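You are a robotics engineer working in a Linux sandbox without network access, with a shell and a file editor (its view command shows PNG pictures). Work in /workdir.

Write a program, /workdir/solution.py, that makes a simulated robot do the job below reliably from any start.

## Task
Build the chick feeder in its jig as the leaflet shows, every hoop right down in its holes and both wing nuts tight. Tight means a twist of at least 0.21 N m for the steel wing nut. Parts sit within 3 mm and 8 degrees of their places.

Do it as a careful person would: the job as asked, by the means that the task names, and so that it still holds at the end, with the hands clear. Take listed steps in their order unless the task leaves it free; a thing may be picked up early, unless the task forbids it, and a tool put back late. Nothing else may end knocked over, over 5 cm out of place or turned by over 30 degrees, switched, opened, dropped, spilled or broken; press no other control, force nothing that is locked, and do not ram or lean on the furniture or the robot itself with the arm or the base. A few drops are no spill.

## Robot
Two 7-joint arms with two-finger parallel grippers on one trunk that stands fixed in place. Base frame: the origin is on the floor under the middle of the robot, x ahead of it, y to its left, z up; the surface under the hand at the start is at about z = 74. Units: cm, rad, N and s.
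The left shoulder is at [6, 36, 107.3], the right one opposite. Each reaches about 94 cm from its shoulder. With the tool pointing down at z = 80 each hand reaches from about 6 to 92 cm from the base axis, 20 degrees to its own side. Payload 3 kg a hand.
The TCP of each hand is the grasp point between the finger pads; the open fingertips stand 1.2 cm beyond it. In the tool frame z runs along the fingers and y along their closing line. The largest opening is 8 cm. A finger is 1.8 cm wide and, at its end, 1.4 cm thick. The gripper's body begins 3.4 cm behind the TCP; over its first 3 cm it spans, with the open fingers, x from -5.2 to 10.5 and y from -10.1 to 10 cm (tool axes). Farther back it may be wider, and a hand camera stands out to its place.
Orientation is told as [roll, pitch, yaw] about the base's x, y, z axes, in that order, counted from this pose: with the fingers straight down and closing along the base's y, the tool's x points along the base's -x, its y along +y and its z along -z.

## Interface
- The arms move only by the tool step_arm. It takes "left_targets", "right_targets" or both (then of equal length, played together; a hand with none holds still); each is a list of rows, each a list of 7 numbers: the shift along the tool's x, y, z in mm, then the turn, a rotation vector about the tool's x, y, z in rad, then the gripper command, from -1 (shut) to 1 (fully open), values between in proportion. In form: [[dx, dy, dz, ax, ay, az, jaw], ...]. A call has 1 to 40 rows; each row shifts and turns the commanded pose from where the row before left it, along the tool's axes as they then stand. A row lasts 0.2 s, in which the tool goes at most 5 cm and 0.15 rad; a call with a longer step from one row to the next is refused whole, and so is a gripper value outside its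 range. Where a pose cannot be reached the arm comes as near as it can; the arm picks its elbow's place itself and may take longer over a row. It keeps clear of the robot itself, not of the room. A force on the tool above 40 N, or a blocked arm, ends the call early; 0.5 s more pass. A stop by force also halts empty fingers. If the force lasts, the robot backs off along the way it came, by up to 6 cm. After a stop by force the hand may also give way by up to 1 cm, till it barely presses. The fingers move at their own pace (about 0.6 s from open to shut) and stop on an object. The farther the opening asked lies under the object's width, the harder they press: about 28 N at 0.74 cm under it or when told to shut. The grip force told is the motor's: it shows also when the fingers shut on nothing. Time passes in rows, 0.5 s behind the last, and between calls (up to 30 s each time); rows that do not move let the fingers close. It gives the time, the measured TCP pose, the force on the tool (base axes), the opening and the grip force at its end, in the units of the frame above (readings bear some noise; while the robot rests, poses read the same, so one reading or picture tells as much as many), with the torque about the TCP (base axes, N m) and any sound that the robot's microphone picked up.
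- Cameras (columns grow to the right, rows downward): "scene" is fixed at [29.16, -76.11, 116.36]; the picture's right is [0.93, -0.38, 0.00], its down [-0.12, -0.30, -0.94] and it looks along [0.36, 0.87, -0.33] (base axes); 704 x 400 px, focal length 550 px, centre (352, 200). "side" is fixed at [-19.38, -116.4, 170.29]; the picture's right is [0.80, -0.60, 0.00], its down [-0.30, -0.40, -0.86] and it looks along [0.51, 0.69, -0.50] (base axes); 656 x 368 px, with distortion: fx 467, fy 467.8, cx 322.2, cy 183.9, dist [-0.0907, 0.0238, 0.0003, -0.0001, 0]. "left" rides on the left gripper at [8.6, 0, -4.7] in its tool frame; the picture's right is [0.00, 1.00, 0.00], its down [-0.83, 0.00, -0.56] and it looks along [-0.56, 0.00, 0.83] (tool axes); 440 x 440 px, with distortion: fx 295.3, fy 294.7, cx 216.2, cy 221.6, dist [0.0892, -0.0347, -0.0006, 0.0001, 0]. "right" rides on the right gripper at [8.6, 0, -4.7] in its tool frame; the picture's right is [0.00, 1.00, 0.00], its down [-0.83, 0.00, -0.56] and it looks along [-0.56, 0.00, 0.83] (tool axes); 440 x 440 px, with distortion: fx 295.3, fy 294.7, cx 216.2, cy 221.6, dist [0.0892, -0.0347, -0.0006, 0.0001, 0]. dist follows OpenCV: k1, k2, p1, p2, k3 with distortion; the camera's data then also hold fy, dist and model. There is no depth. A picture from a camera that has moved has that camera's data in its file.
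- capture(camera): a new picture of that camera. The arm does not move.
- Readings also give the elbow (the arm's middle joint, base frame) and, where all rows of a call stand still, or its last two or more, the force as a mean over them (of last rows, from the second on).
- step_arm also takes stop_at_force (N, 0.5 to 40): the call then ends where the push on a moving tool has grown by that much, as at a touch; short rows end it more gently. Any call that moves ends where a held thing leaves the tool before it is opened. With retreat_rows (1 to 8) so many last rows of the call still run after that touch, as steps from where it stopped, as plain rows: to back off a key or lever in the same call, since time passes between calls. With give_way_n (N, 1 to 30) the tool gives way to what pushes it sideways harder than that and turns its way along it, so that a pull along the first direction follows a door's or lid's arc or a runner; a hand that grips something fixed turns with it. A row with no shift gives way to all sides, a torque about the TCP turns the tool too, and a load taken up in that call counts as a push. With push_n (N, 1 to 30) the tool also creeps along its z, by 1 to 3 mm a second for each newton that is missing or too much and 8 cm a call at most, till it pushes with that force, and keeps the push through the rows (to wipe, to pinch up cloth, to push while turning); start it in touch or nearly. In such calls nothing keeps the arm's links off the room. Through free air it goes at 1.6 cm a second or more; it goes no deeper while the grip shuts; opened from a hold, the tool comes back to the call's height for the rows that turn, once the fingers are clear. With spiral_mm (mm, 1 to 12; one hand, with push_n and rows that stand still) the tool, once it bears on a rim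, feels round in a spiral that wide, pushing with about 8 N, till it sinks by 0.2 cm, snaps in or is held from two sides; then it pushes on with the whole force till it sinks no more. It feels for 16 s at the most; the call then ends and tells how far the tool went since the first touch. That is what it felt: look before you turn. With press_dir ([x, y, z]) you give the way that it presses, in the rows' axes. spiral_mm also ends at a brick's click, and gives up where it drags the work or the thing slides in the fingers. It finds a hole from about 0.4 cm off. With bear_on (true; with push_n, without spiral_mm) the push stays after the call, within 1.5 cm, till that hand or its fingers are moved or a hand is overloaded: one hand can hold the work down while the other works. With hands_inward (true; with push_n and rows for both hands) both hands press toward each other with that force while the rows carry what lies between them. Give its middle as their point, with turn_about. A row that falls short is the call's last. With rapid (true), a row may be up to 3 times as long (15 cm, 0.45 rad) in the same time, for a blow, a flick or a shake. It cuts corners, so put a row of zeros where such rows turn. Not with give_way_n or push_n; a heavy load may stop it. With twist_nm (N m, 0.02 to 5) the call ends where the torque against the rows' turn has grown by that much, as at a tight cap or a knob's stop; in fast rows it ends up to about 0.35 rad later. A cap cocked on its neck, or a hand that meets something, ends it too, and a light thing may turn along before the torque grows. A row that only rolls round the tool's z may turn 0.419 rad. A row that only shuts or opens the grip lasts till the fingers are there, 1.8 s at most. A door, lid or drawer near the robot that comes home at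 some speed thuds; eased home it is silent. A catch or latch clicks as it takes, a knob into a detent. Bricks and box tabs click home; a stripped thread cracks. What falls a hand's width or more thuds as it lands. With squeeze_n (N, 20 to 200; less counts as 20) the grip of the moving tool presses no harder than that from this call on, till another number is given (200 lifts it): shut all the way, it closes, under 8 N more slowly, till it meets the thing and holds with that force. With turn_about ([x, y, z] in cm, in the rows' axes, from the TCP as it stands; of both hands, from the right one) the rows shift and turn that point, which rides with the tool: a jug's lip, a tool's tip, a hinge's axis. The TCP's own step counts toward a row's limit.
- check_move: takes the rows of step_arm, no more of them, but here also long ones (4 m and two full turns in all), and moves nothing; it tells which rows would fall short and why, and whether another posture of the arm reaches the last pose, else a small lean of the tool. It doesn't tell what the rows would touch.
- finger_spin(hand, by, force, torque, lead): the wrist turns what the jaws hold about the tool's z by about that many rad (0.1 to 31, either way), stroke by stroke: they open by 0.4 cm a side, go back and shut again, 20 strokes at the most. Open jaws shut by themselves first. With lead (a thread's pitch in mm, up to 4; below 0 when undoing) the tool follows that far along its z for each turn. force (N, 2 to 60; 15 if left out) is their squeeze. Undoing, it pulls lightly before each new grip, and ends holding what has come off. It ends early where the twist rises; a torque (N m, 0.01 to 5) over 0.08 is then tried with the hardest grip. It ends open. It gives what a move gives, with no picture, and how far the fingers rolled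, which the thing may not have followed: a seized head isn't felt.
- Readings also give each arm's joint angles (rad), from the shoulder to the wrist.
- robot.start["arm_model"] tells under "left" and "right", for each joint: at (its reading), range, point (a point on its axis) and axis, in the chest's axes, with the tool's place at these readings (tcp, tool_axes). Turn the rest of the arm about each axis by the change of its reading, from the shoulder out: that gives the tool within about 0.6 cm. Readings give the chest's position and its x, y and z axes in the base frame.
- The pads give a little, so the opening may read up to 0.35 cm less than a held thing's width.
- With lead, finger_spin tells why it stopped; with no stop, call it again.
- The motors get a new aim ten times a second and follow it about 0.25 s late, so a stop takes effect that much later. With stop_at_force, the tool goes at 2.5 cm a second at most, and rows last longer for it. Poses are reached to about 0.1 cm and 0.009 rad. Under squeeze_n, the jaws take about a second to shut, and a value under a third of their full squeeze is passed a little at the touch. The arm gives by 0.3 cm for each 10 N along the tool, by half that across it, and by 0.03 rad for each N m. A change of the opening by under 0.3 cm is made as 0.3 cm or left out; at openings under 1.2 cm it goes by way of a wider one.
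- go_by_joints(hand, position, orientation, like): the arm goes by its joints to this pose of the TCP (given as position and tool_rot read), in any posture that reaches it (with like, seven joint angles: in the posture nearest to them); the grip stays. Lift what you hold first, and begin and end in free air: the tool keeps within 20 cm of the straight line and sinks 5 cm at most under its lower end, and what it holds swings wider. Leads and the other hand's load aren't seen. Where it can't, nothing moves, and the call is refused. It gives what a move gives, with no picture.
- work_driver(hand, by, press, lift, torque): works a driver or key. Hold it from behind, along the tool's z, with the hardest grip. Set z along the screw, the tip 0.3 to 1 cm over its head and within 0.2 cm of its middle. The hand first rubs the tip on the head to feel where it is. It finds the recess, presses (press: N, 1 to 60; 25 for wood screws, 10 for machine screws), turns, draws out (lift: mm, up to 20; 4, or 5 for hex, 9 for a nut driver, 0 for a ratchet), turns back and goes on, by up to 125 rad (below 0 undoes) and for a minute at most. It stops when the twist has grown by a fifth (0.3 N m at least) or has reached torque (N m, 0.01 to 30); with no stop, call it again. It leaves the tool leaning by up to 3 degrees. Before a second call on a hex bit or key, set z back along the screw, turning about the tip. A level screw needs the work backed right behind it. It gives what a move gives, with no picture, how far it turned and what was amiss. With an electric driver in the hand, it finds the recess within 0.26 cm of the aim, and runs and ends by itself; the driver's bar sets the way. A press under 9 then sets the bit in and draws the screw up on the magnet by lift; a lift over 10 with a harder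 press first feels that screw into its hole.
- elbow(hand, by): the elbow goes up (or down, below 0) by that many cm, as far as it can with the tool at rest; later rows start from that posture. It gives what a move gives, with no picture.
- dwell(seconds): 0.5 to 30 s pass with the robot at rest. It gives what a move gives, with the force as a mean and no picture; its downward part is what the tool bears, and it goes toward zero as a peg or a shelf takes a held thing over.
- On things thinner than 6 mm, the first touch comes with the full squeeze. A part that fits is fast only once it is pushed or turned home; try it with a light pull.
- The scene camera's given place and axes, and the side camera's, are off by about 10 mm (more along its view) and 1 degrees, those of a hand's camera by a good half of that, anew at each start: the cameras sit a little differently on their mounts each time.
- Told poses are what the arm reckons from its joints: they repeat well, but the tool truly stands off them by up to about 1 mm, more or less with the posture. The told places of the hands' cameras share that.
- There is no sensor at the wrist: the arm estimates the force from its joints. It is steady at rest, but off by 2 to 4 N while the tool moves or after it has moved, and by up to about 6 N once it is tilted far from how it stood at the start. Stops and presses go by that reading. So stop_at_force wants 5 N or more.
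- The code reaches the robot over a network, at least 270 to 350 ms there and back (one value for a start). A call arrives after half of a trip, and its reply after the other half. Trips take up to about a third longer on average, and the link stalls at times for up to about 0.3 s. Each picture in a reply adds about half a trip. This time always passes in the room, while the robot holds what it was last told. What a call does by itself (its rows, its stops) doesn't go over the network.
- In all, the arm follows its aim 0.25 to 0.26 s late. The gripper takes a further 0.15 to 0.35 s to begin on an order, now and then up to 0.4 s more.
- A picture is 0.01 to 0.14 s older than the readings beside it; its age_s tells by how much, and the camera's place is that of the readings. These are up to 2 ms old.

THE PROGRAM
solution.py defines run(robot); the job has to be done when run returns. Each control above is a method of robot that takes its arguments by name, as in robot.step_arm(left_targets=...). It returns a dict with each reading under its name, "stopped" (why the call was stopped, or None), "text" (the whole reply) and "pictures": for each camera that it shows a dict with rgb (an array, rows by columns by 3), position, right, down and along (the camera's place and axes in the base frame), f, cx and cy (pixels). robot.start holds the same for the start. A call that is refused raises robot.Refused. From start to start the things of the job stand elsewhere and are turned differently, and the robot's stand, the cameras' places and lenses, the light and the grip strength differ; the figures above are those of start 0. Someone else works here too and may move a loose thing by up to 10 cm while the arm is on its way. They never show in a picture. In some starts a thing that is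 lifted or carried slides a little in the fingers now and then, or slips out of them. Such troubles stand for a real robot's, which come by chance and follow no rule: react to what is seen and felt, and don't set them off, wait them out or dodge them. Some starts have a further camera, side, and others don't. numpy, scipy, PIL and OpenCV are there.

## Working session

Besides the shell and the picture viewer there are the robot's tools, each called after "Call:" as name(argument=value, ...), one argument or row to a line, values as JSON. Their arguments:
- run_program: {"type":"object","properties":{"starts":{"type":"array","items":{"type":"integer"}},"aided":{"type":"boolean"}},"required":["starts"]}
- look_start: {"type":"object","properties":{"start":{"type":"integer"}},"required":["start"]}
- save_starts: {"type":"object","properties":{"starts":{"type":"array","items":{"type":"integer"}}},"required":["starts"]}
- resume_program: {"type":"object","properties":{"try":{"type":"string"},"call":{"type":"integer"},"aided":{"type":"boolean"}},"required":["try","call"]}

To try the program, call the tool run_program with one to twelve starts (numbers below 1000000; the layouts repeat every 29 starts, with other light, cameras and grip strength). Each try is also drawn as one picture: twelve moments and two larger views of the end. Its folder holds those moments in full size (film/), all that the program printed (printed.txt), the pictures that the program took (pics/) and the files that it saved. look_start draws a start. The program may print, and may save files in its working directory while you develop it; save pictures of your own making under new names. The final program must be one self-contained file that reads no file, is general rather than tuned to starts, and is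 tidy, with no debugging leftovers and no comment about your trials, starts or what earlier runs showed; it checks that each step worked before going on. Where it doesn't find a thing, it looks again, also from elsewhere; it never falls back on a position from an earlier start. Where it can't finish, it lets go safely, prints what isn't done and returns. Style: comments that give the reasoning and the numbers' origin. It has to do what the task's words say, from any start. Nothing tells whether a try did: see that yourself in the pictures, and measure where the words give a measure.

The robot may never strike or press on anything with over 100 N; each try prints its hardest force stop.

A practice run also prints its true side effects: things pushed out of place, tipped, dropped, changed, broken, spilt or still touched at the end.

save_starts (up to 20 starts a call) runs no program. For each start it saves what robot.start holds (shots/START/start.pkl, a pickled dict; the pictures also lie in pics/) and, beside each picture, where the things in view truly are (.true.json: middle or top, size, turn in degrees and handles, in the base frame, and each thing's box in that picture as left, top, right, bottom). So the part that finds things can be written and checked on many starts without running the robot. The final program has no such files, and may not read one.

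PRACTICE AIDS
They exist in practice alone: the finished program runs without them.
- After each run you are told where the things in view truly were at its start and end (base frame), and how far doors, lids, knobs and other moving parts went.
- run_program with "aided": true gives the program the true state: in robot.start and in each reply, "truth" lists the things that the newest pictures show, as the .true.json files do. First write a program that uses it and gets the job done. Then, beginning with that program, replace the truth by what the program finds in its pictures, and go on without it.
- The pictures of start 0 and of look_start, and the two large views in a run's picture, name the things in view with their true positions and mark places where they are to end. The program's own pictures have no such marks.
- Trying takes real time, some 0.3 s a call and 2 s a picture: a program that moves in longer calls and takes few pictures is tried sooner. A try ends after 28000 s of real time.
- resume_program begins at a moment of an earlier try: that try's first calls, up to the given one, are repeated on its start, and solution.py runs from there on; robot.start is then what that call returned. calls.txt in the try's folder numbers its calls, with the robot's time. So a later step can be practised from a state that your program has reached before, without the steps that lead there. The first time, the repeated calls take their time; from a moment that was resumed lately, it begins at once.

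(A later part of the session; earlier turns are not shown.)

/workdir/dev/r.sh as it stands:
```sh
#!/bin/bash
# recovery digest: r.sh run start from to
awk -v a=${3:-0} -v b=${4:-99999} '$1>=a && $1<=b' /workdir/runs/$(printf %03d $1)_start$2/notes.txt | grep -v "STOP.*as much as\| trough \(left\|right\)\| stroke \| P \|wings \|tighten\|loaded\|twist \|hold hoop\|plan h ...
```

```bash
cd /workdir && W=190 dev/r.sh 42 174 170 240; awk '$1>=190 && $1<=204' runs/042_start174/trace.txt | grep ' r ' | cut -c1-170;  awk '$1>=366 && $1<=375' runs/042_start173/trace.txt | grep ' r ' | cut -c1-170; cat src/30_hand.py
```

```text
 187 #35 refit nut 0.92 43 moved [ 0.01 -0.03 0.01] 1.2
 192 #36 refit nut 0.91 41 moved [-0. -0. -0.01] 1.0
 195 #36 ground -0.15 [-3.4 -1.6 5.7]
 197 #36 STOP stopped in row 1 (right hand): the force on the tool passed its limit at 40 N (the readings are from after the [ 72.16 -13.82 75.38] F[-1.6 0.6 1.7]
 197 #36 grip 2.95
 203 #36 STOP stopped in row 18 (right hand): the held thing left the tool; the commanded pose is now the measured one [ 51.61 -13.85 85.03] F[0. 1.5 0.7]
 203 #36 MISHAP the nut slipped out of the jaws
 223 #42 study [0.96, 0.95, 0.41, 0.43, 0.35, 0.39, 0.42, 0.47, 0.44, 0.43]
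 223 #42 right [ 52.5 -21. 74.9] [0. 0. 1.] level 0.02 [([52.5, -21.0, 75.0], 0)]
 233 #44 study [0.96, 0.96, 0.39, 0.43, 0.35, 0.34, 0.44, 0.45, 0.44, 0.43]
 233 #44 right [ 52.5 -21. 74.9] [0. 0. 1.] level 0.02 [([52.5, -21.0, 75.0], 0)]
 233 #44 plan nut move right 960 to [ 45. -14. 74.] -135 pitch 0 yaw 204 -> -45
 190.4 r [ 72.15 -13.81  76.19] [0.  7.9 3.2] o4.16 F[-0.9  0.6  0.6] M[-0.18 -0.47  0.07] move<take<pick<stand_up
 191.8 r [ 72.12 -13.83  75.7 ] [0.  7.9 3.2] o4.16 F[-2.7 -0.7  1.9] M[-0.02 -0.71  0.14] settle<take<pick<stand_up
 195.4 r [ 72.16 -13.81  75.37] [0.  7.9 3.2] o4.16 F[-3.4 -1.6  5.7] M[-0.01 -0.49  0.19] press<take<pick<stand_up
 196.8 r [ 72.16 -13.82  75.38] [0.1 8.  3.2] o2.95 F[-1.6  0.6  1.7] M[-0.2  -0.52  0.21] grip<take<pick<stand_up
 198.7 r [ 72.11 -13.8   77.4 ] [0.  8.1 3.1] o2.83 F[-1.4 -0.1 -0.6] M[-0.01 -0.5  -0.06] move<pick<stand_up<stand_next_up
 203.4 r [ 51.61 -13.85  85.03] [ -0.2   8.  113.9] o0.00 F[0.  1.5 0.7] M[-0.07 -0.3  -0.08] travel<set_down<stand_up<stand_next_up
 369.6 r [ 86.19 -13.18  75.48] [  0.   26.1 162.6] o4.15 F[ 0.6 -0.7  5.5] M[ 0.32  0.15 -0.08] press<take<pick<stand_up
 370.9 r [ 86.23 -13.15  75.82] [  0.   26.2 162.6] o0.86 F[-0.2 -2.1  2.4] M[ 0.32 -0.09 -0.12] grip<take<pick<stand_up
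 372.4 r [ 86.24 -13.12  75.81] [  0.   26.2 162.6] o4.15 F[ 0.5 -0.9  0.6] M[ 0.34 -0.11 -0.12] grip<take<pick<stand_up
 373.6 r [ 86.14 -13.2   79.1 ] [ -0.1  26.3 163.1] o4.15 F[ 0.2 -3.1  3.1] M[0.55 0.   0.18] move<take<pick<stand_up
# ------------------------------------------------------------------ the arms

class Hand:
    """One arm.  Rows continue from the commanded pose, so that is tracked as `aim`."""

    def __init__(self, robot, side):
        self.robot, self.side = robot, side
        self.sign = 1 if side == "left" else -1
        self.mount = np.zeros(6)         # the camera's true place in its told frame
        self.trough = None               # as this arm reckons; the arms differ by up to 1 mm
        self.hues = None                 # of steel and of the bench, in this camera's colour cast
        self.read(robot.start)
        self.aim, self.jaw = self.pose, 8.0
        self.held, self.hold = None, None   # a thing, and its pose in the tool frame

    def read(self, reply):
        self.reply = reply
        rotation = Rotation.from_euler("xyz", reply[self.side + "_tool_rot"]).as_matrix()
        self.pose = Pose(reply[self.side + "_position"], rotation @ TOOL_DOWN)
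        self.joints = np.array(reply[self.side + "_joint angles"])
        self.force = np.array(reply[self.side + "_ft_force"])
        self.moment = np.array(reply[self.side + "_moment"])
        self.opening = reply[self.side + "_opening"]

    def rows(self, path, start):
        rows = []
        for pose in path:
            step = start.inv() @ pose
            rows.append([*map(float, step.p * 10), *map(float, Rotation.from_matrix(step.R).as_rotvec()),
                         float(np.clip(self.jaw / 4 - 1, -1, 1))])
            start = pose
        return rows

    def follow(self, path, **options):
        """Plays a list of poses, one a row.  Returns why it was stopped, or None."""
        for first in range(0, len(path), 40):
            part, start = path[first:first + 40], self.aim
            self.read(self.robot.step_arm(**{self.side + "_targets": self.rows(part, start)}, **options))
            self.aim = part[-1]
            if self.held and self.jaw == 0 and (self.opening < 0.04 or "left the tool" in (self.reply["stopped"] or "")):
                thing, self.held, self.aim = self.held, None, self.pose
                thing.pose = self.pose @ self.hold
                raise Mishap(thing, "slipped out of the jaws")
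            if self.reply["stopped"]:
                self.aim = self.pose
                return self.reply["stopped"]
            if norm(self.pose.p - self.aim.p) > 1.0:
                self.aim = self.pose
                return "out of reach"
            if not options and norm(start.p - self.aim.p) > 0.15:
                # The commanded pose creeps, and each move scatters by 0.3 mm: so trust each reading in part.
                off = self.aim.inv() @ self.pose
                self.aim = self.aim.nudged(0.4 * np.r_[off.p, Rotation.from_matrix(off.R).as_rotvec()])
        return None

    def line(self, goal, step=4.0, start=None, twist=8.0):
        """Poses along the straight way to a goal; a row may go 5 cm and 8.6 degrees."""
        start = start or self.aim
        spin = Rotation.from_matrix(start.R.T @ goal.R).as_rotvec()
        n = max(1, int(np.ceil(max(norm(goal.p - start.p) / step, np.degrees(norm(spin)) / twist) - 1e-6)))
        return [Pose(start.p + (goal.p - start.p) * i / n, start.R @ Rotation.from_rotvec(spin * i / n).as_matrix())
                for i in range(1, n + 1)]

    def move(self, goal, step=4.0, **options):
        return self.follow(self.line(goal, step), **options)

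    def swing(self, goal, start=None):
        """Like line(), but turning about the vertical the way that the wrist's range allows."""
        start = start or self.aim
        (yaw0, lean0), (yaw1, lean1) = self.split(start), self.split(goal)
        tilt = Rotation.from_matrix(lean0.T @ lean1).as_rotvec()
        n = max(1, int(np.ceil(max(norm(goal.p - start.p) / 4, (abs(yaw1 - yaw0) + np.degrees(norm(tilt))) / 8))))
        return [Pose(start.p + (goal.p - start.p) * t,
                     turn(Z, yaw0 + (yaw1 - yaw0) * t) @ lean0 @ Rotation.from_rotvec(tilt * t).as_matrix())
                for t in np.arange(1, n + 1) / n]

    def split(self, pose):
        """A tool's yaw, unwrapped about the middle of the wrist's range, and the lean that is left."""
        yaw = bearing(pose.R[:, 1]) - 90
        middle = self.middle_yaw(pose.p)
        return middle + wrap(yaw - middle), turn(Z, -yaw) @ pose.R

    def middle_yaw(self, p):
        # The last joint's range is centred 45 degrees off the arm's own bearing.
        return bearing(p - SHOULDER[self.side]) - 45 * self.sign

    def wrist(self, pose):
        """From the arm's model: it lies 21 cm behind the TCP and 8.8 cm off the tool's axis, toward the shoulder."""
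        return pose(8.8 * unit(pose.inv()(SHOULDER[self.side]) * [1, 1, 0]) - 21 * Z)

    def forearm_room(self, pose, cloud):
        """The room around the forearm's end, which bulges out by 12.5 cm to the left of the wrist and may dip by 20 degrees."""
        wrist, left = self.wrist(pose), heading(bearing(pose.p - SHOULDER[self.side]) + 90)
        return min(norm(cloud - wrist).min(initial=99) - 6, norm(cloud - wrist - 8 * left).min(initial=99) - 7)

    def slack(self, pose):
        """How far the arm stays short of its full stretch or fold, and the wrist of its stops (a cm for 5 degrees)."""
        # From the arm's model: the wrist keeps 21.3 to 71.9 cm from the shoulder; the upper arm spans 32.7 cm,
        # the forearm 39.3 cm with its axis 12 degrees lower; and the hand can point 33 degrees above that axis.
        shoulder = SHOULDER[self.side]
        wrist = self.wrist(pose) - shoulder
        span, out = norm(wrist), heading(bearing(pose.p - shoulder))
        bend = np.arccos(np.clip((span ** 2 + 39.3 ** 2 - 32.7 ** 2) / (2 * 39.3 * span), -1, 1))
        raised = np.degrees(np.arctan2(pose.R[:, 2] @ out, -pose.R[2, 2]) - np.arctan2(wrist @ out, -wrist[2]) + bend) + 12
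        beside = norm(pose(-14 * Z)[:2] - PARKING * [1, -self.sign]) - 29   # the other hand, when that is parked
        return min(71.9 - span, span - 21.3, (33 - raised) / 5, (160 - abs(self.split(pose)[0] - self.middle_yaw(pose.p))) / 5, beside)

    def within_reach(self, pose):
        """A pose for looking, drawn toward the middle of the arm's range if need be: at full stretch the elbow may lock."""
        way = at_height([50, 20 * self.sign], pose.p[2]) - pose.p
        return next((near for near in (pose.shifted(share * way) for share in np.linspace(0, 1, 31)) if self.slack(near) > 1.3), pose)

    @property
    def twisted(self):
        """With the wrist near the shoulder's axis, the first and third joints wind up against each other."""
        return abs(self.joints[2]) > 1.0

    @property
    def wound_up(self):
        """So near those joints' stops, at 2.86 rad, that the arm no longer follows its rows."""
        return np.abs(self.joints[[0, 2]]).max() > 2.7

    def untwist(self):
        """Back to the posture with the elbow straight up, if it is not near that; for free air only."""
        if abs(self.joints[2]) < 0.4:
            return
        like = [float(np.radians(bearing(self.pose.p - SHOULDER[self.side]))), -0.3, 0.0, 2.5, 0.0, 1.0, 0.0]
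        try:
            self.read(self.robot.go_by_joints(hand=self.side, position=self.reply[self.side + "_position"],
                                              orientation=self.reply[self.side + "_tool_rot"], like=like))
        except self.robot.Refused as refusal:
            print(f"the {self.side} arm keeps its posture: {refusal}")
        self.aim = self.pose

    def press(self, goal, force, step=0.1):
        """Goes slowly to a goal and stops at a touch.  At 0.5 cm/s the arm's lag adds some 6 N."""
        return self.follow(self.line(goal, step), stop_at_force=force)

    def grip(self, opening):
        self.jaw = opening
        return self.follow([self.aim])

    def settle(self, goal, back=Z):
        """Arrives within about 0.5 mm.  The arm ignores steps under 1 mm, so it comes in by 2.5 mm steps."""
        for _ in range(3):
            stopped = self.follow(self.line(goal.shifted(0.5 * back), 1.0) + [goal.shifted(0.25 * back), goal])
            if stopped or (norm(self.pose.p - goal.p) < 0.08 and angle_between(self.pose.R, goal.R) < 0.4):
                break
        return stopped

    def solids(self):
        return [(self.pose, low, high) for low, high, _ in zip(*hand_boxes(self.opening))]

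    def look(self, at=None):
        """A picture from this hand's camera.  at: the other hand, if that is in it."""
        picture = self.robot.capture(camera=self.side)["pictures"][self.side]
        return View(picture, self.mount, self.opening, self.hues, (at or self).solids())


def viewpoint(target, distance, yaw=0.0, pitch=0.0):
    """The tool pose from which the hand camera looks at a target."""
    R = down(yaw, pitch)
    return Pose(target - R @ (CAMERA_ALONG * distance + CAMERA_AT), R)
```

```bash
cd /workdir && cat src/10_base.py src/20_view.py src/25_edges.py src/35_parts.py
```

```text
"""Builds the chick feeder in its jig, in the leaflet's order: two partitions,
eight hoops, two fork brackets, two wing nuts, the spinner bar.

Everything is found with the hand cameras, which are first calibrated on the
trough's hole pattern.  Lengths are in cm and angles in degrees unless noted.
The parts' sizes were measured in rectified close-ups; the hand's come from the
robot's description and from pictures of it.
"""
import copy
import functools
import itertools
from dataclasses import dataclass

import cv2
import numpy as np
from scipy.ndimage import map_coordinates
from scipy.optimize import least_squares, minimize
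from scipy.spatial import cKDTree
from scipy.spatial.transform import Rotation

X, Y, Z = np.eye(3)
TOOL_DOWN = np.diag([-1.0, 1.0, -1.0])   # the tool's axes at roll = pitch = yaw = 0
CAMERA_AT = np.array([8.6, 0.0, -4.7])   # the hand camera, in the tool frame
CAMERA_ALONG = np.array([-0.5635, 0.0, 0.8261])
SHOULDER = {"left": np.array([6.0, 36.0, 107.3]), "right": np.array([6.0, -36.0, 107.3])}
PARKING = np.array([40.0, 42.0])         # where the left hand waits; the right one opposite
BENCH = 74.0                             # as told; the trough's measured height refines it
FINGERTIP = 1.2                          # beyond the TCP


class Trouble(Exception):
    """A step did not work and cannot be mended."""


class Mishap(Exception):
    """Something went wrong with a thing in a way that another try may mend."""

    def __init__(self, thing, what):
        super().__init__(f"the {thing.name} {what}")
        self.thing = thing


# ------------------------------------------------------------------ geometry

def turn(axis, degrees):
    return Rotation.from_rotvec(np.radians(degrees) * np.asarray(axis, float)).as_matrix()


def down(yaw=0.0, pitch=0.0, roll=0.0):
    """Tool axes for fingers down.  A positive pitch lifts the camera's side."""
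    return turn(Z, yaw) @ turn(Y, pitch) @ turn(X, roll) @ TOOL_DOWN


def heading(degrees):
    return turn(Z, degrees) @ X


def bearing(v):
    return float(np.degrees(np.arctan2(v[1], v[0])))


def wrap(degrees, period=360.0):
    return (degrees + period / 2) % period - period / 2


def norm(v):
    return np.linalg.norm(v, axis=-1)


def unit(v):
    return v / norm(v)[..., None]


def at_height(p, z):
    return np.array([p[0], p[1], z], float)


def want(value, enough, weight=1.0):
    """A cost that is nothing where a margin is enough and rises ever faster below."""
    return weight * max(enough - value, 0) ** 2


def angle_between(a, b):
    return np.degrees(Rotation.from_matrix(a.T @ b).magnitude())


class Pose:
    """A rigid frame: origin p and axes R (as columns)."""

    def __init__(self, p, R=np.eye(3)):
        self.p, self.R = np.array(p, float), np.array(R, float)

    def __call__(self, points):
        return np.asarray(points, float) @ self.R.T + self.p

    def __matmul__(self, other):
        return Pose(self(other.p), self.R @ other.R)

    def inv(self):
        return Pose(-self.R.T @ self.p, self.R.T)

    def shifted(self, d):
        return Pose(self.p + d, self.R)

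    def turned(self, axis, degrees, about):
        R = turn(axis, degrees)
        return Pose(about + R @ (self.p - about), R @ self.R)

    def nudged(self, v):
        """Shifted by v[:3] and turned by the rotation vector v[3:] (rad), in its own axes."""
        return self @ Pose(v[:3], Rotation.from_rotvec(v[3:6]).as_matrix())

    @property
    def yaw(self):
        return bearing(self.R[:, 0])


def flat(p, yaw):
    return Pose(p, turn(Z, yaw))


# ------------------------------------------------------------------ pictures

DIRECTIONS = 12                          # that edges are sorted into


class View:
    """One picture of a hand camera, with that camera's calibrated place."""

    def __init__(self, picture, mount, opening, hues, hands):
        self.rgb = np.asarray(picture["rgb"])
        self.opening, self.hues = opening, hues
        self.hands = hands               # as boxes, where they were when it was taken
        u, _, vt = np.linalg.svd(np.column_stack([picture[k] for k in ("right", "down", "along")]))
        self.told = Pose(picture["position"], u @ vt)
        self.K = np.array([[picture["f"], 0, picture["cx"]],
                           [0, picture.get("fy", picture["f"]), picture["cy"]], [0, 0, 1.0]])
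        self.dist = np.array(picture.get("dist", np.zeros(5)), float)
        self.cam = self.told.nudged(mount)
        # Logarithms make contrasts the same in light and shade; the 12 keeps
        # the grain of the darkest parts down.
        self.logs = np.log(self.rgb.astype(np.float32) + 12)
        self.bright = self.logs.mean(2)

    def gradients(self):
        """The change per pixel, across and down, of brightness and of two hues, as shares of the brightness."""
        red, green, blue = cv2.split(self.rgb.astype(np.float32))
        light = (red + green + blue) / 3
        level = cv2.GaussianBlur(light, (0, 0), 2.0) + 12
        # Shadows and grain change the brightness alone, so the hues count more.
        hues = [(one - other) / (cv2.GaussianBlur(light, (0, 0), 0.7) + 12) for one, other in ((red, blue), (red, green))]
        hues = cv2.GaussianBlur(np.dstack(hues), (0, 0), 0.9)
        light = cv2.GaussianBlur(light, (0, 0), 0.6)
        return [np.dstack([cv2.Sobel(light, -1, i, j) / level, cv2.Sobel(hues, -1, i, j) * np.float32([1.5, 0.7])]) / 8
                for i, j in ((1, 0), (0, 1))]

    def edge_nearness(self):
        """For each direction: how much nearer a pixel is to a clear edge that runs that way than those around it are."""
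        (gx, gy), maps = self.gradients, []
        for x, y, _ in map(heading, np.arange(DIRECTIONS) * 180 / DIRECTIONS):
            strength = np.tanh(np.maximum(norm(gy * x - gx * y) - 1.5 * norm(gx * x + gy * y), 0) / 0.06).astype(np.float32)
            near = cv2.GaussianBlur(cv2.dilate(strength, np.ones((3, 3))), (0, 0), 1.0)
            maps.append(near - 0.7 * cv2.GaussianBlur(near, (0, 0), 7.0))
        return np.array(maps)

    def hue(self):
        """Log red over blue and log red over green."""
        logs = np.log(cv2.GaussianBlur(self.rgb.astype(np.float32), (0, 0), 0.8) + 12)
        return logs[..., :1] - logs[..., [2, 1]]

    def material(self, name):
        """From -1 to 1: how much each pixel looks like a material.  Warmth is 0 for steel and 1 for the bench."""
        steel, bench = self.hues
        warmth = (self.hue[..., 0] - steel[0]) / (bench[0] - steel[0])
        red = (self.hue[..., 1] - bench[1] - 0.25) / 0.1
        likeness = {"steel": (0.55 - warmth) / 0.2, "paper": (0.65 - warmth) / 0.15, "red": red,
                    "pine": np.minimum((warmth - 1.33) / 0.2, -red)}[name]
        return np.clip(likeness, -1, 1).astype(np.float32)

    def project(self, points):
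        q = (np.asarray(points, float) - self.cam.p) @ self.cam.R
        depth = np.maximum(q[..., 2], 1e-3)
        x, y = np.clip(q[..., 0] / depth, -1.3, 1.3), np.clip(q[..., 1] / depth, -1.3, 1.3)
        r2, (k1, k2, p1, p2, k3) = x * x + y * y, self.dist
        gain = 1 + r2 * (k1 + r2 * (k2 + r2 * k3))
        u = x * gain + 2 * p1 * x * y + p2 * (r2 + 2 * x * x)
        v = y * gain + p1 * (r2 + 2 * y * y) + 2 * p2 * x * y
        return np.stack([self.K[0, 0] * u + self.K[0, 2], self.K[1, 1] * v + self.K[1, 2]], -1)

    def rays(self, pixels):
        xy = cv2.undistortPoints(np.reshape(pixels, (-1, 1, 2)).astype(float), self.K, self.dist).reshape(-1, 2)
        return unit(np.c_[xy, np.ones(len(xy))] @ self.cam.R.T).reshape(np.shape(pixels)[:-1] + (3,))

    def on_level(self, pixels, z):
        """Where the pixels' rays meet the height z."""
        rays = self.rays(pixels)
        return self.cam.p + rays * (z - self.cam.p[2]) / np.minimum(rays[..., 2:], -1e-3)

    def shows(self, pixels, border=4, fingers=True):
        """True for pixels in the picture and not behind the hand's own fingers."""
        u, v = pixels[..., 0], pixels[..., 1]
        rows, columns = self.bright.shape
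        inside = (u > border) & (u < columns - border) & (v > border) & (v < rows - border)
        # The fingers fill the rows from 305 down.  Their inner edges lie 26 px
        # from the middle column per cm of half opening; 14 px covers the mount's error.
        between = np.abs(u - self.K[0, 2]) < 13 * self.opening - 14
        return inside & ((v < 305) | between | (not fingers))

    def sample(self, image, points):
        uv = self.project(points).astype(np.float32)
        return cv2.remap(image, uv[..., 0], uv[..., 1], cv2.INTER_LINEAR, borderMode=cv2.BORDER_REPLICATE)


def patch(pose, half_x, half_y, step):
    """A grid of points in a pose's xy plane, indexed [x, y]."""
    nx, ny = int(round(half_x / step)), int(round(half_y / step))
    x, y = np.meshgrid(np.arange(-nx, nx + 1) * step, np.arange(-ny, ny + 1) * step, indexing="ij")
    return pose(np.stack([x, y, 0 * x], -1))


def dark_dots(view, z, diameter):
    """Places at the height z of round spots that are darker than all around them."""
    distance = norm(view.on_level(view.K[:2, 2], z) - view.cam.p)
    sigma = float(np.clip(0.33 * diameter * view.K[0, 0] / distance, 1.0, 4.0))
    g = cv2.GaussianBlur(view.bright, (0, 0), sigma)
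    xx, yy, xy = (cv2.Sobel(g, cv2.CV_32F, i, j, ksize=3) / 4 for i, j in ((2, 0), (0, 2), (1, 1)))
    # The Hessian's smaller eigenvalue is large for a dot and near zero for a line.
    strength = ((xx + yy) / 2 - np.hypot((xx - yy) / 2, xy)) * sigma ** 2
    peaks = (strength == cv2.dilate(strength, np.ones((5, 5)))) & (strength > 0.02)
    pixels = np.argwhere(peaks)[np.argsort(-strength[peaks])][:, ::-1].astype(float)
    pixels = pixels[view.shows(pixels)][:150]
    return view.on_level(pixels, z) if len(pixels) else np.zeros((0, 3))


def dot_centre(view, guess, diameter):
    """The centroid of a dark round spot near a place, or None if there is none."""
    place = np.array(guess, float)
    for _ in range(4):
        grid = patch(Pose(place), 1.1 * diameter, 1.1 * diameter, diameter / 16)
        radius = norm(grid - place) / diameter
        level = np.exp(view.sample(view.bright, grid))
        around, core = np.median(level[(radius > 0.85) & (radius < 1.05)]), np.percentile(level[radius < 0.6], 10)
        if core > 0.8 * around:
            return None
        # Clipped, so that light that falls into part of a hole does not pull the centroid.
        weight = np.clip((0.87 * around - level) / (0.87 * around - max(core, 0.55 * around)), 0, 1) * (radius < 0.92)
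        place = (grid * weight[..., None]).sum((0, 1)) / weight.sum()
    return place if norm(place - guess) < 0.7 * diameter else None


# ------------------------------------------------- fitting outlines to pictures

class Outline:
    """A part's edges as rows of: point, direction, the normals of the two faces that meet, radius.

    A radius marks the axis of a wire or pin, which shows as a pair of edges.
    """

    def __init__(self, *parts):
        self.rows = np.vstack([part.rows if isinstance(part, Outline) else part for part in parts])
        self.points, self.radius = self.rows[:, :3], self.rows[:, 12]

    def placed(self, pose):
        turned = (self.rows[:, :12].reshape(-1, 4, 3) @ pose.R.T).reshape(-1, 12)
        turned[:, :3] += pose.p
        return Outline(np.c_[turned, self.radius])

    def where(self, keep):
        return Outline(self.rows[keep])


def edge(a, b, faces=((0, 0, 0), (0, 0, 0)), radius=0.0, spacing=0.25):
    a, b = np.array(a, float), np.array(b, float)
    n = max(1, int(round(norm(b - a) / spacing)))
    points = a + (b - a) * (np.arange(n)[:, None] + 0.5) / n
    return Outline(np.c_[points, np.tile(np.r_[(b - a) / norm(b - a), faces[0], faces[1], radius], (n, 1))])


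def prism(corners, through, spacing=0.25, ribs=True):
    """The outline of a flat polygon drawn out along a vector."""
    corners, through = np.array(corners, float), np.array(through, float)
    ahead, cap = np.roll(corners, -1, axis=0), through / norm(through)
    sides = np.cross(ahead - corners, cap) * np.sign(np.cross(corners, ahead).sum(0) @ cap)
    sides /= norm(sides)[:, None]
    edges = []
    for i, (a, b) in enumerate(zip(corners, ahead)):
        edges += [edge(a, b, (sides[i], -cap), 0, spacing), edge(a + through, b + through, (sides[i], cap), 0, spacing)]
        if ribs:
            edges.append(edge(a, a + through, (sides[i - 1], sides[i]), 0, spacing))
    return Outline(*edges)


def cuboid(low, high, spacing=0.25):
    (x0, y0, z0), (x1, y1, z1) = low, high
    return prism([[x0, y0, z0], [x1, y0, z0], [x1, y1, z0], [x0, y1, z0]], (z1 - z0) * Z, spacing)


def hidden(points, eye, boxes):
    """True for points that lie behind one of some boxes (pose, low corner, high corner)."""
    covered = np.zeros(len(points), bool)
    for pose, low, high in boxes:
        start, end = pose.inv()(eye), pose.inv()(points)
        way = np.where(np.abs(end - start) < 1e-9, 1e-9, end - start)
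        t0, t1 = (np.add(low, 0.02) - start) / way, (np.subtract(high, 0.02) - start) / way
        enter, leave = np.minimum(t0, t1).max(1), np.maximum(t0, t1).min(1)
        covered |= (enter < leave) & (enter < 1 - 0.05 / norm(way)) & (enter > 0)
    return covered


def edge_profiles(view, outline, reach, boxes=(), anywhere=False):
    """Edge strength across a placed outline's visible points, in half pixels up to a reach.

    Returns the points' indices, their pixels, the normals there, the offsets and the strengths.
    """
    points, along, to_eye = outline.points, outline.rows[:, 3:6], view.cam.p - outline.points
    facing = np.maximum((outline.rows[:, 6:9] * to_eye).sum(1), (outline.rows[:, 9:12] * to_eye).sum(1))
    pixels = view.project(points)
    tangent = view.project(points + 0.02 * along) - pixels
    scale = view.K[0, 0] / np.maximum(-to_eye @ view.cam.R[:, 2], 1)
    # An edge that runs toward the camera is only a spot in the picture.
    good = (facing >= 0) & (norm(tangent) > 0.004 * scale) & view.shows(pixels, fingers=not anywhere)
    surface = points + to_eye * (outline.radius / norm(to_eye))[:, None] * 1.5
    good[good] = ~hidden(surface[good], view.cam.p, [] if anywhere else [*boxes, *view.hands])
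    index = np.flatnonzero(good)
    offsets = np.arange(-2 * reach, 2 * reach + 1) / 2
    if not len(index):
        return index, pixels[index], pixels[index], offsets, np.zeros((0, len(offsets)))
    pixels, tangent = pixels[index], tangent[index] / norm(tangent[index])[:, None]
    normal = tangent[:, ::-1] * [1, -1]
    across = np.cross(along[index], to_eye[index])
    across *= (outline.radius[index] / norm(across))[:, None]
    width = np.abs(((view.project(points[index] + across) - pixels) * normal).sum(1))

    def strength(shift):
        uv = (pixels[:, None] + (offsets + shift[:, None])[..., None] * normal[:, None]).astype(np.float32)
        gx, gy = (cv2.remap(g, uv[..., 0], uv[..., 1], cv2.INTER_LINEAR) for g in view.gradients)
        return np.maximum(norm(gx * normal[:, None, :1] + gy * normal[:, None, 1:])
                          - 0.7 * norm(gx * tangent[:, None, :1] + gy * tangent[:, None, 1:]), 0)

    strengths = np.sqrt(strength(-width) * strength(width)) if width.any() else strength(width)
    return index, pixels, normal, offsets, strengths


def match_edges(view, outline, reach, boxes=(), anywhere=False):
    """For a placed outline's points: indices, the nearest clear edge's pixel, normal, and weight."""
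    index, pixels, normal, offsets, strengths = edge_profiles(view, outline, reach, boxes, anywhere)
    left, middle, right = strengths[:, :-2], strengths[:, 1:-1], strengths[:, 2:]
    # Saturated, so that a highlight does not outweigh the true edge beside it.
    merit = np.tanh(middle / 0.12) * np.exp(-(offsets[1:-1] / reach) ** 2) * ((middle >= left) & (middle > right))
    rows, best = np.arange(len(index)), merit.argmax(1)
    a, b, c = left[rows, best], middle[rows, best], right[rows, best]
    shift = offsets[1:-1][best] + 0.25 * (a - c) / np.minimum(a - 2 * b + c, -1e-9)
    weight = np.where((merit[rows, best] > 0) & (b > 0.015), np.tanh(b / 0.06), 0)
    return index, pixels + np.clip(shift, -reach, reach)[:, None] * normal, normal, weight


def support(views, outline, boxes=(), reach=1):
    """The share of a placed outline's visible points that lie within some pixels of an edge, and their number."""
    hits = np.concatenate([np.tanh(edge_profiles(view, outline, reach, boxes)[4].max(1) / (0.04 + 0.02 * reach))
                           for view in views])
    return (float(hits.mean()) if len(hits) else 0.0), len(hits)


def fit_outline(views, outline, place, spread, reaches=(6, 4, 2, 2), boxes=lambda pose: ()):
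    """Lays an outline on the pictures' edges.

    place(v) is the pose for the free values v, which start at zero; spread tells how
    far each may well be off.  Returns the pose and the support that it finds.
    """
    v = np.zeros(len(spread))
    for reach in reaches:
        pose = place(v)
        matches = [match_edges(view, outline.placed(pose), reach, boxes(pose)) for view in views]

        def errors(v):
            points = place(v)(outline.points)
            return np.concatenate([((view.project(points[index]) - pixels) * normal).sum(1) * np.sqrt(weight)
                                   for view, (index, pixels, normal, weight) in zip(views, matches)])

        for _ in range(4):
            error = errors(v)
            slopes = np.column_stack([(errors(v + 1e-3 * step) - error) / 1e-3 for step in np.diag(spread)])
            trust = 1 / (1 + (error / (0.25 * reach)) ** 2)
            v = v - spread * np.linalg.solve((slopes.T * trust) @ slopes + np.eye(len(v)),
                                             (slopes.T * trust) @ error + v / spread)
    pose = place(v)
    return pose, support(views, outline.placed(pose), boxes(pose))[0]


def sliding(pose):
    """For fit_outline: a thing that stands on a level and may lie shifted and turned."""
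    return lambda v: flat(pose.p + [v[0], v[1], 0], v[2]) @ Pose([0, 0, 0], pose.R)


# ----------------------------------------------------------------- the parts

def box_corners(low, high):
    pick = np.array(list(itertools.product((False, True), repeat=3)))
    return np.where(pick, high[:, None], low[:, None])


class Part:
    """A shape: its outline for the cameras, and boxes (low, high) and their surface points for planning."""

    def __init__(self, outline, boxes, opaque=True):
        self.outline, self.opaque = outline, opaque
        self.boxes = np.array(boxes, float)
        clouds = []
        for low, high in self.boxes:
            axes = [np.linspace(a, b, int(np.ceil((b - a) / 0.7)) + 1) for a, b in zip(low, high)]
            grid = np.stack(np.meshgrid(*axes), -1).reshape(-1, 3)
            clouds.append(grid[((grid == low) | (grid == high)).any(1)])
        self.cloud = np.vstack(clouds)
        self.centre = self.cloud.mean(0)

    def solids(self, pose):
        return [(pose, low, high) for low, high in self.boxes] if self.opaque else []


def solid(*boxes):
    return Part(Outline(*(cuboid(low, high) for low, high in boxes)), boxes)


def ring(centre, radius, faces, pieces=12):
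    corners = [centre + radius * heading(360 * i / pieces) for i in range(pieces + 1)]
    return Outline(*(edge(a, b, faces((a + b) / 2 - centre)) for a, b in zip(corners, corners[1:])))


# Partition: origin in the middle of its top edge, x along that edge.
PARTITION_HEIGHT = 4.8
PARTITION = solid(([-2.7, -0.08, -PARTITION_HEIGHT], [2.7, 0.08, 0]))
# Its block: origin on the bench, x across the two slots.
BLOCK = solid(([-4, -3.5, 0], [4, 3.5, 2]))
BLOCK_PLACES = [flat([x, 0, 5.6], 90) for x in (-2, 2)]

# Hoop: origin on the wire's axis in the middle of its flat top, x toward a leg.
HOOP_LEG, HOOP_DROP = 3.45, 5.6
HOOP_BENDS = [[-HOOP_LEG, 0, -HOOP_DROP], [-HOOP_LEG, 0, -1.98], [-1.33, 0, 0],
              [1.33, 0, 0], [HOOP_LEG, 0, -1.98], [HOOP_LEG, 0, -HOOP_DROP]]
HOOP_WIRE = Outline(*(edge(a, b, radius=0.15) for a, b in zip(HOOP_BENDS, HOOP_BENDS[1:])))
HOOP_TIPS = Outline(*(edge([3.59 * k, -0.06, -HOOP_DROP], [3.59 * k, 0.06, -HOOP_DROP], (k * X, k * X), spacing=0.02)
                      for k in (-1, 1)))
HOOP = Part(Outline(HOOP_WIRE, HOOP_TIPS), [(p - 0.13, p + 0.13) for p in HOOP_WIRE.points[::3]], opaque=False)
# Their rack: origin on the bench, x along the row.
RACK = solid(([-13, -4.75, 0], [13, 4.75, 1.8]))
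RACK_PLACES = [flat([(i - 3.5) * 3.2, 0, 6.2], 90) for i in range(8)]

# Bracket: origin under its hole, x away from the upright.
UPRIGHT, SLOT_BOTTOM, BRACKET_HEIGHT = -4.17, 10.9, 12.4
FORK = [[2, 0.2], [2, 11], [1.15, BRACKET_HEIGHT], [0.5, BRACKET_HEIGHT], [0.28, 11.9], [0.28, SLOT_BOTTOM]]
BRACKET = Part(Outline(prism([[UPRIGHT - 0.1, k * y, z] for k in (1, -1) for y, z in FORK[::k]], 0.2 * X, ribs=False),
                       cuboid([UPRIGHT - 0.1, -2, 0], [1.83, 2, 0.2]), ring(0.2 * Z, 0.35, lambda out: (Z, Z))),
               [([UPRIGHT - 0.1, -2, 0], [1.83, 2, 0.2]), ([UPRIGHT - 0.1, -2, 0], [UPRIGHT + 0.1, 2, SLOT_BOTTOM]),
                ([UPRIGHT - 0.1, -1.5, SLOT_BOTTOM], [UPRIGHT + 0.1, -0.4, BRACKET_HEIGHT]),
                ([UPRIGHT - 0.1, 0.4, SLOT_BOTTOM], [UPRIGHT + 0.1, 1.5, BRACKET_HEIGHT])])

# Bar: origin in its middle, x along it.
BAR_HALF, PIN_RADIUS = 0.85, 0.2
BAR = Part(Outline(cuboid([-12.06, -0.84, -0.84], [12.06, 0.84, 0.84], 0.3),
                   *(edge([12.1 * k, 0, 0], [13.3 * k, 0, 0], radius=PIN_RADIUS) for k in (-1, 1))),
           [([-12, -BAR_HALF, -BAR_HALF], [12, BAR_HALF, BAR_HALF]), ([-13.4, -0.1, -0.1], [13.4, 0.1, 0.1])])

# Wing nut: origin in the middle of its base, x along the wings.
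NUT_RADIUS, NUT_BODY, NUT_HEIGHT, WING_REACH, WING_LEVEL = 0.7, 0.97, 2.0, 1.54, 1.3
WING = np.array([[0.68, 0, 0.33], [1.2, 0, 0.55], [WING_REACH, 0, WING_LEVEL], [1.47, 0, 1.8], [1.3, 0, 1.98],
                 [0.84, 0, 1.92], [0.55, 0, NUT_BODY]])
WINGS = [prism(WING * [k, 1, 1] - 0.13 * Y, 0.26 * Y, 0.15, ribs=False) for k in (-1, 1)]
NUT_RIMS = Outline(ring(0 * Z, NUT_RADIUS, lambda out: (out, -Z), 20), ring(NUT_BODY * Z, NUT_RADIUS, lambda out: (out, Z), 20))
NUT = Part(Outline(*(wing.where(np.abs(wing.points[:, 0]) + wing.points[:, 2].clip(NUT_BODY) > NUT_RADIUS + NUT_BODY) for wing in WINGS),
                   NUT_RIMS, ring(0 * Z, 0.31, lambda out: (-Z, -Z)), ring(NUT_BODY * Z, 0.31, lambda out: (Z, Z)),
                   edge(0.05 * Z, 0.9 * Z, radius=NUT_RADIUS, spacing=0.12)),
           [([-0.62, -0.3, 0], [0.62, 0.3, NUT_BODY]), ([-0.3, -0.62, 0], [0.3, 0.62, NUT_BODY]),
            ([0.8, -0.13, 0.65], [1.4, 0.13, 1.9]), ([-1.4, -0.13, 0.65], [-0.8, 0.13, 1.9])])
NUT_PIECES = [NUT_RIMS.points] + [wing.points for wing in WINGS]
NUT_SPOT = solid(([-1.7, -1.7, 0], [1.7, 1.7, NUT_HEIGHT]))   # a nut that has not been seen closely yet

# Leaflet: an A3 sheet that leans back; origin in the middle of its lower edge, x along it, z up the sheet.
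LEAFLET_LEAN = 27.0
LEAFLET = Part(Outline(edge([-21, 0, 0], [21, 0, 0], spacing=0.6),
                       *(edge([x, 0, 0], [x, 0, 20], spacing=0.6) for x in (-21, 21))),
               [([-21, 0, 0], [21, 0.2, 29.7])])

# Trough in its jig: origin in the middle at the rim's height, x along it to the robot's left.
RIM = 5.35                               # above the bench
FLOOR, END_PLATE, STUD_TOP = -3.68, -3.85, -2.15
GUIDE, STUD = 5.6, 16.55
HOLE_PITCH, HOLE_SPAN, HOLE_DIAMETER = 2.8, 6.9, 0.45
HOLES = np.array([[(i - 3.5) * HOLE_PITCH, side * HOLE_SPAN / 2, 0] for i in range(8) for side in (-1, 1)])
TROUGH_HALF = Outline(edge([-11.8, 4.137, 0], [11.8, 4.137, 0], (Z, Y), spacing=0.5),
                      edge([-11.8, 2.785, 0], [11.8, 2.785, 0], (Z, -Y), spacing=0.5),
                      edge([12.01, -2.5, 0], [12.01, 2.5, 0], (Z, -X)), edge([12.18, -3.9, 0], [12.18, 3.9, 0], (Z, X)),
                      edge([12.18, -4, END_PLATE], [12.18, 4, END_PLATE], (X, X), spacing=0.15),
                      *(edge([12.18, 4.137 * k, -3.6], [12.18, 4.137 * k, -0.2], (X, k * Y)) for k in (-1, 1)),
                      edge([18.98, -4.7, END_PLATE], [18.98, 4.7, END_PLATE], (Z, Z)),
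                      *(edge([13, y, END_PLATE], [18.7, y, END_PLATE], (Z, Z)) for y in (-4.99, 4.99)),
                      edge([STUD, 0, -3.5], [STUD, 0, -2.3], radius=0.3, spacing=0.05),
                      *(ring(hole, 0.24, lambda out: (Z, Z), 8) for hole in HOLES[::2]))
TROUGH_BOXES = [([-12.1, 2.85, FLOOR], [12.1, 4.1, 0]), ([12.04, -4.1, FLOOR], [12.17, 4.1, 0]),
                ([-20.6, 5.1, -RIM], [20.6, 6.6, -3.15]), ([19.1, -6.6, -RIM], [20.6, 6.6, -3.15]),
                ([0, -6.6, -RIM], [20.6, 6.6, -4.0])]
TROUGH = Part(Outline(TROUGH_HALF, TROUGH_HALF.placed(flat([0, 0, 0], 180))),
              TROUGH_BOXES + [([-x1, -y1, z0], [-x0, -y0, z1]) for (x0, y0, z0), (x1, y1, z1) in TROUGH_BOXES])
FEEDER = solid(([-12.6, -3.6, 0], [12.6, 3.6, 4.6]), ([-12.6, -2, 0], [12.6, 2, 8.6]))   # all that will stand on it

PARTS = {"partition": PARTITION, "block": BLOCK, "hoop": HOOP, "rack": RACK, "bracket": BRACKET,
         "nut": NUT_SPOT, "bar": BAR, "leaflet": LEAFLET}
STOCK = {"block": ("partition", BLOCK_PLACES), "rack": ("hoop", RACK_PLACES)}


def leaning(hoop, degrees):
    """A hoop's pose with the same tips, leaning by some angle."""
    return Pose(hoop(-HOOP_DROP * Z), turn(Z, hoop.yaw) @ turn(X, degrees)) @ Pose(HOOP_DROP * Z)


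def hand_boxes(opening):
    """The hand in its tool frame: boxes, and the room that each should keep around it."""
    half = opening / 2
    boxes = [([-0.9, half, -0.6], [0.9, half + 1.4, FINGERTIP], 0.12),
             ([-1.1, half + 0.4, -1.3], [1.1, half + 1.85, -0.6], 0.15), ([-1.1, half + 0.6, -3.4], [1.1, half + 2.5, -1.3], 0.15)]
    boxes += [([x0, -y1, z0], [x1, -y0, z1], room) for (x0, y0, z0), (x1, y1, z1), room in boxes]
    boxes += [([-2.2, -10.2, -6], [2.2, 10.2, -3.4], 0.5), ([-3.0, -10.2, -11], [3.0, 10.2, -6], 0.5),   # body
              ([-5.2, -2.2, -8.7], [-2.8, 2.2, -4.4], 0.4),                                              # box on its back
              ([8.2, -1.5, -7], [10.3, 1.5, -3.7], 0.4), ([2, -1.5, -10], [11.3, 1.5, -5.2], 0.4),       # camera, stalk
              ([-4.5, -8, -17], [8, 8, -11], 0.6), ([-8, -8, -28], [8, 8, -17], 1.0)]                    # wrist
    return [np.array(column, float) for column in zip(*boxes)]


HAND_CLOUD = solid(*zip(*hand_boxes(4.0)[:2])).cloud[::5]


def box_gaps(points, low, high):
    """For each box, its distance from the nearest of some points; negative if one is inside."""
    if not len(points):
        return np.full(len(low), np.inf)
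    out = np.maximum(low[:, None] - points, points - high[:, None])
    return (norm(np.maximum(out, 0)) + np.minimum(out.max(2), 0)).min(1)
```

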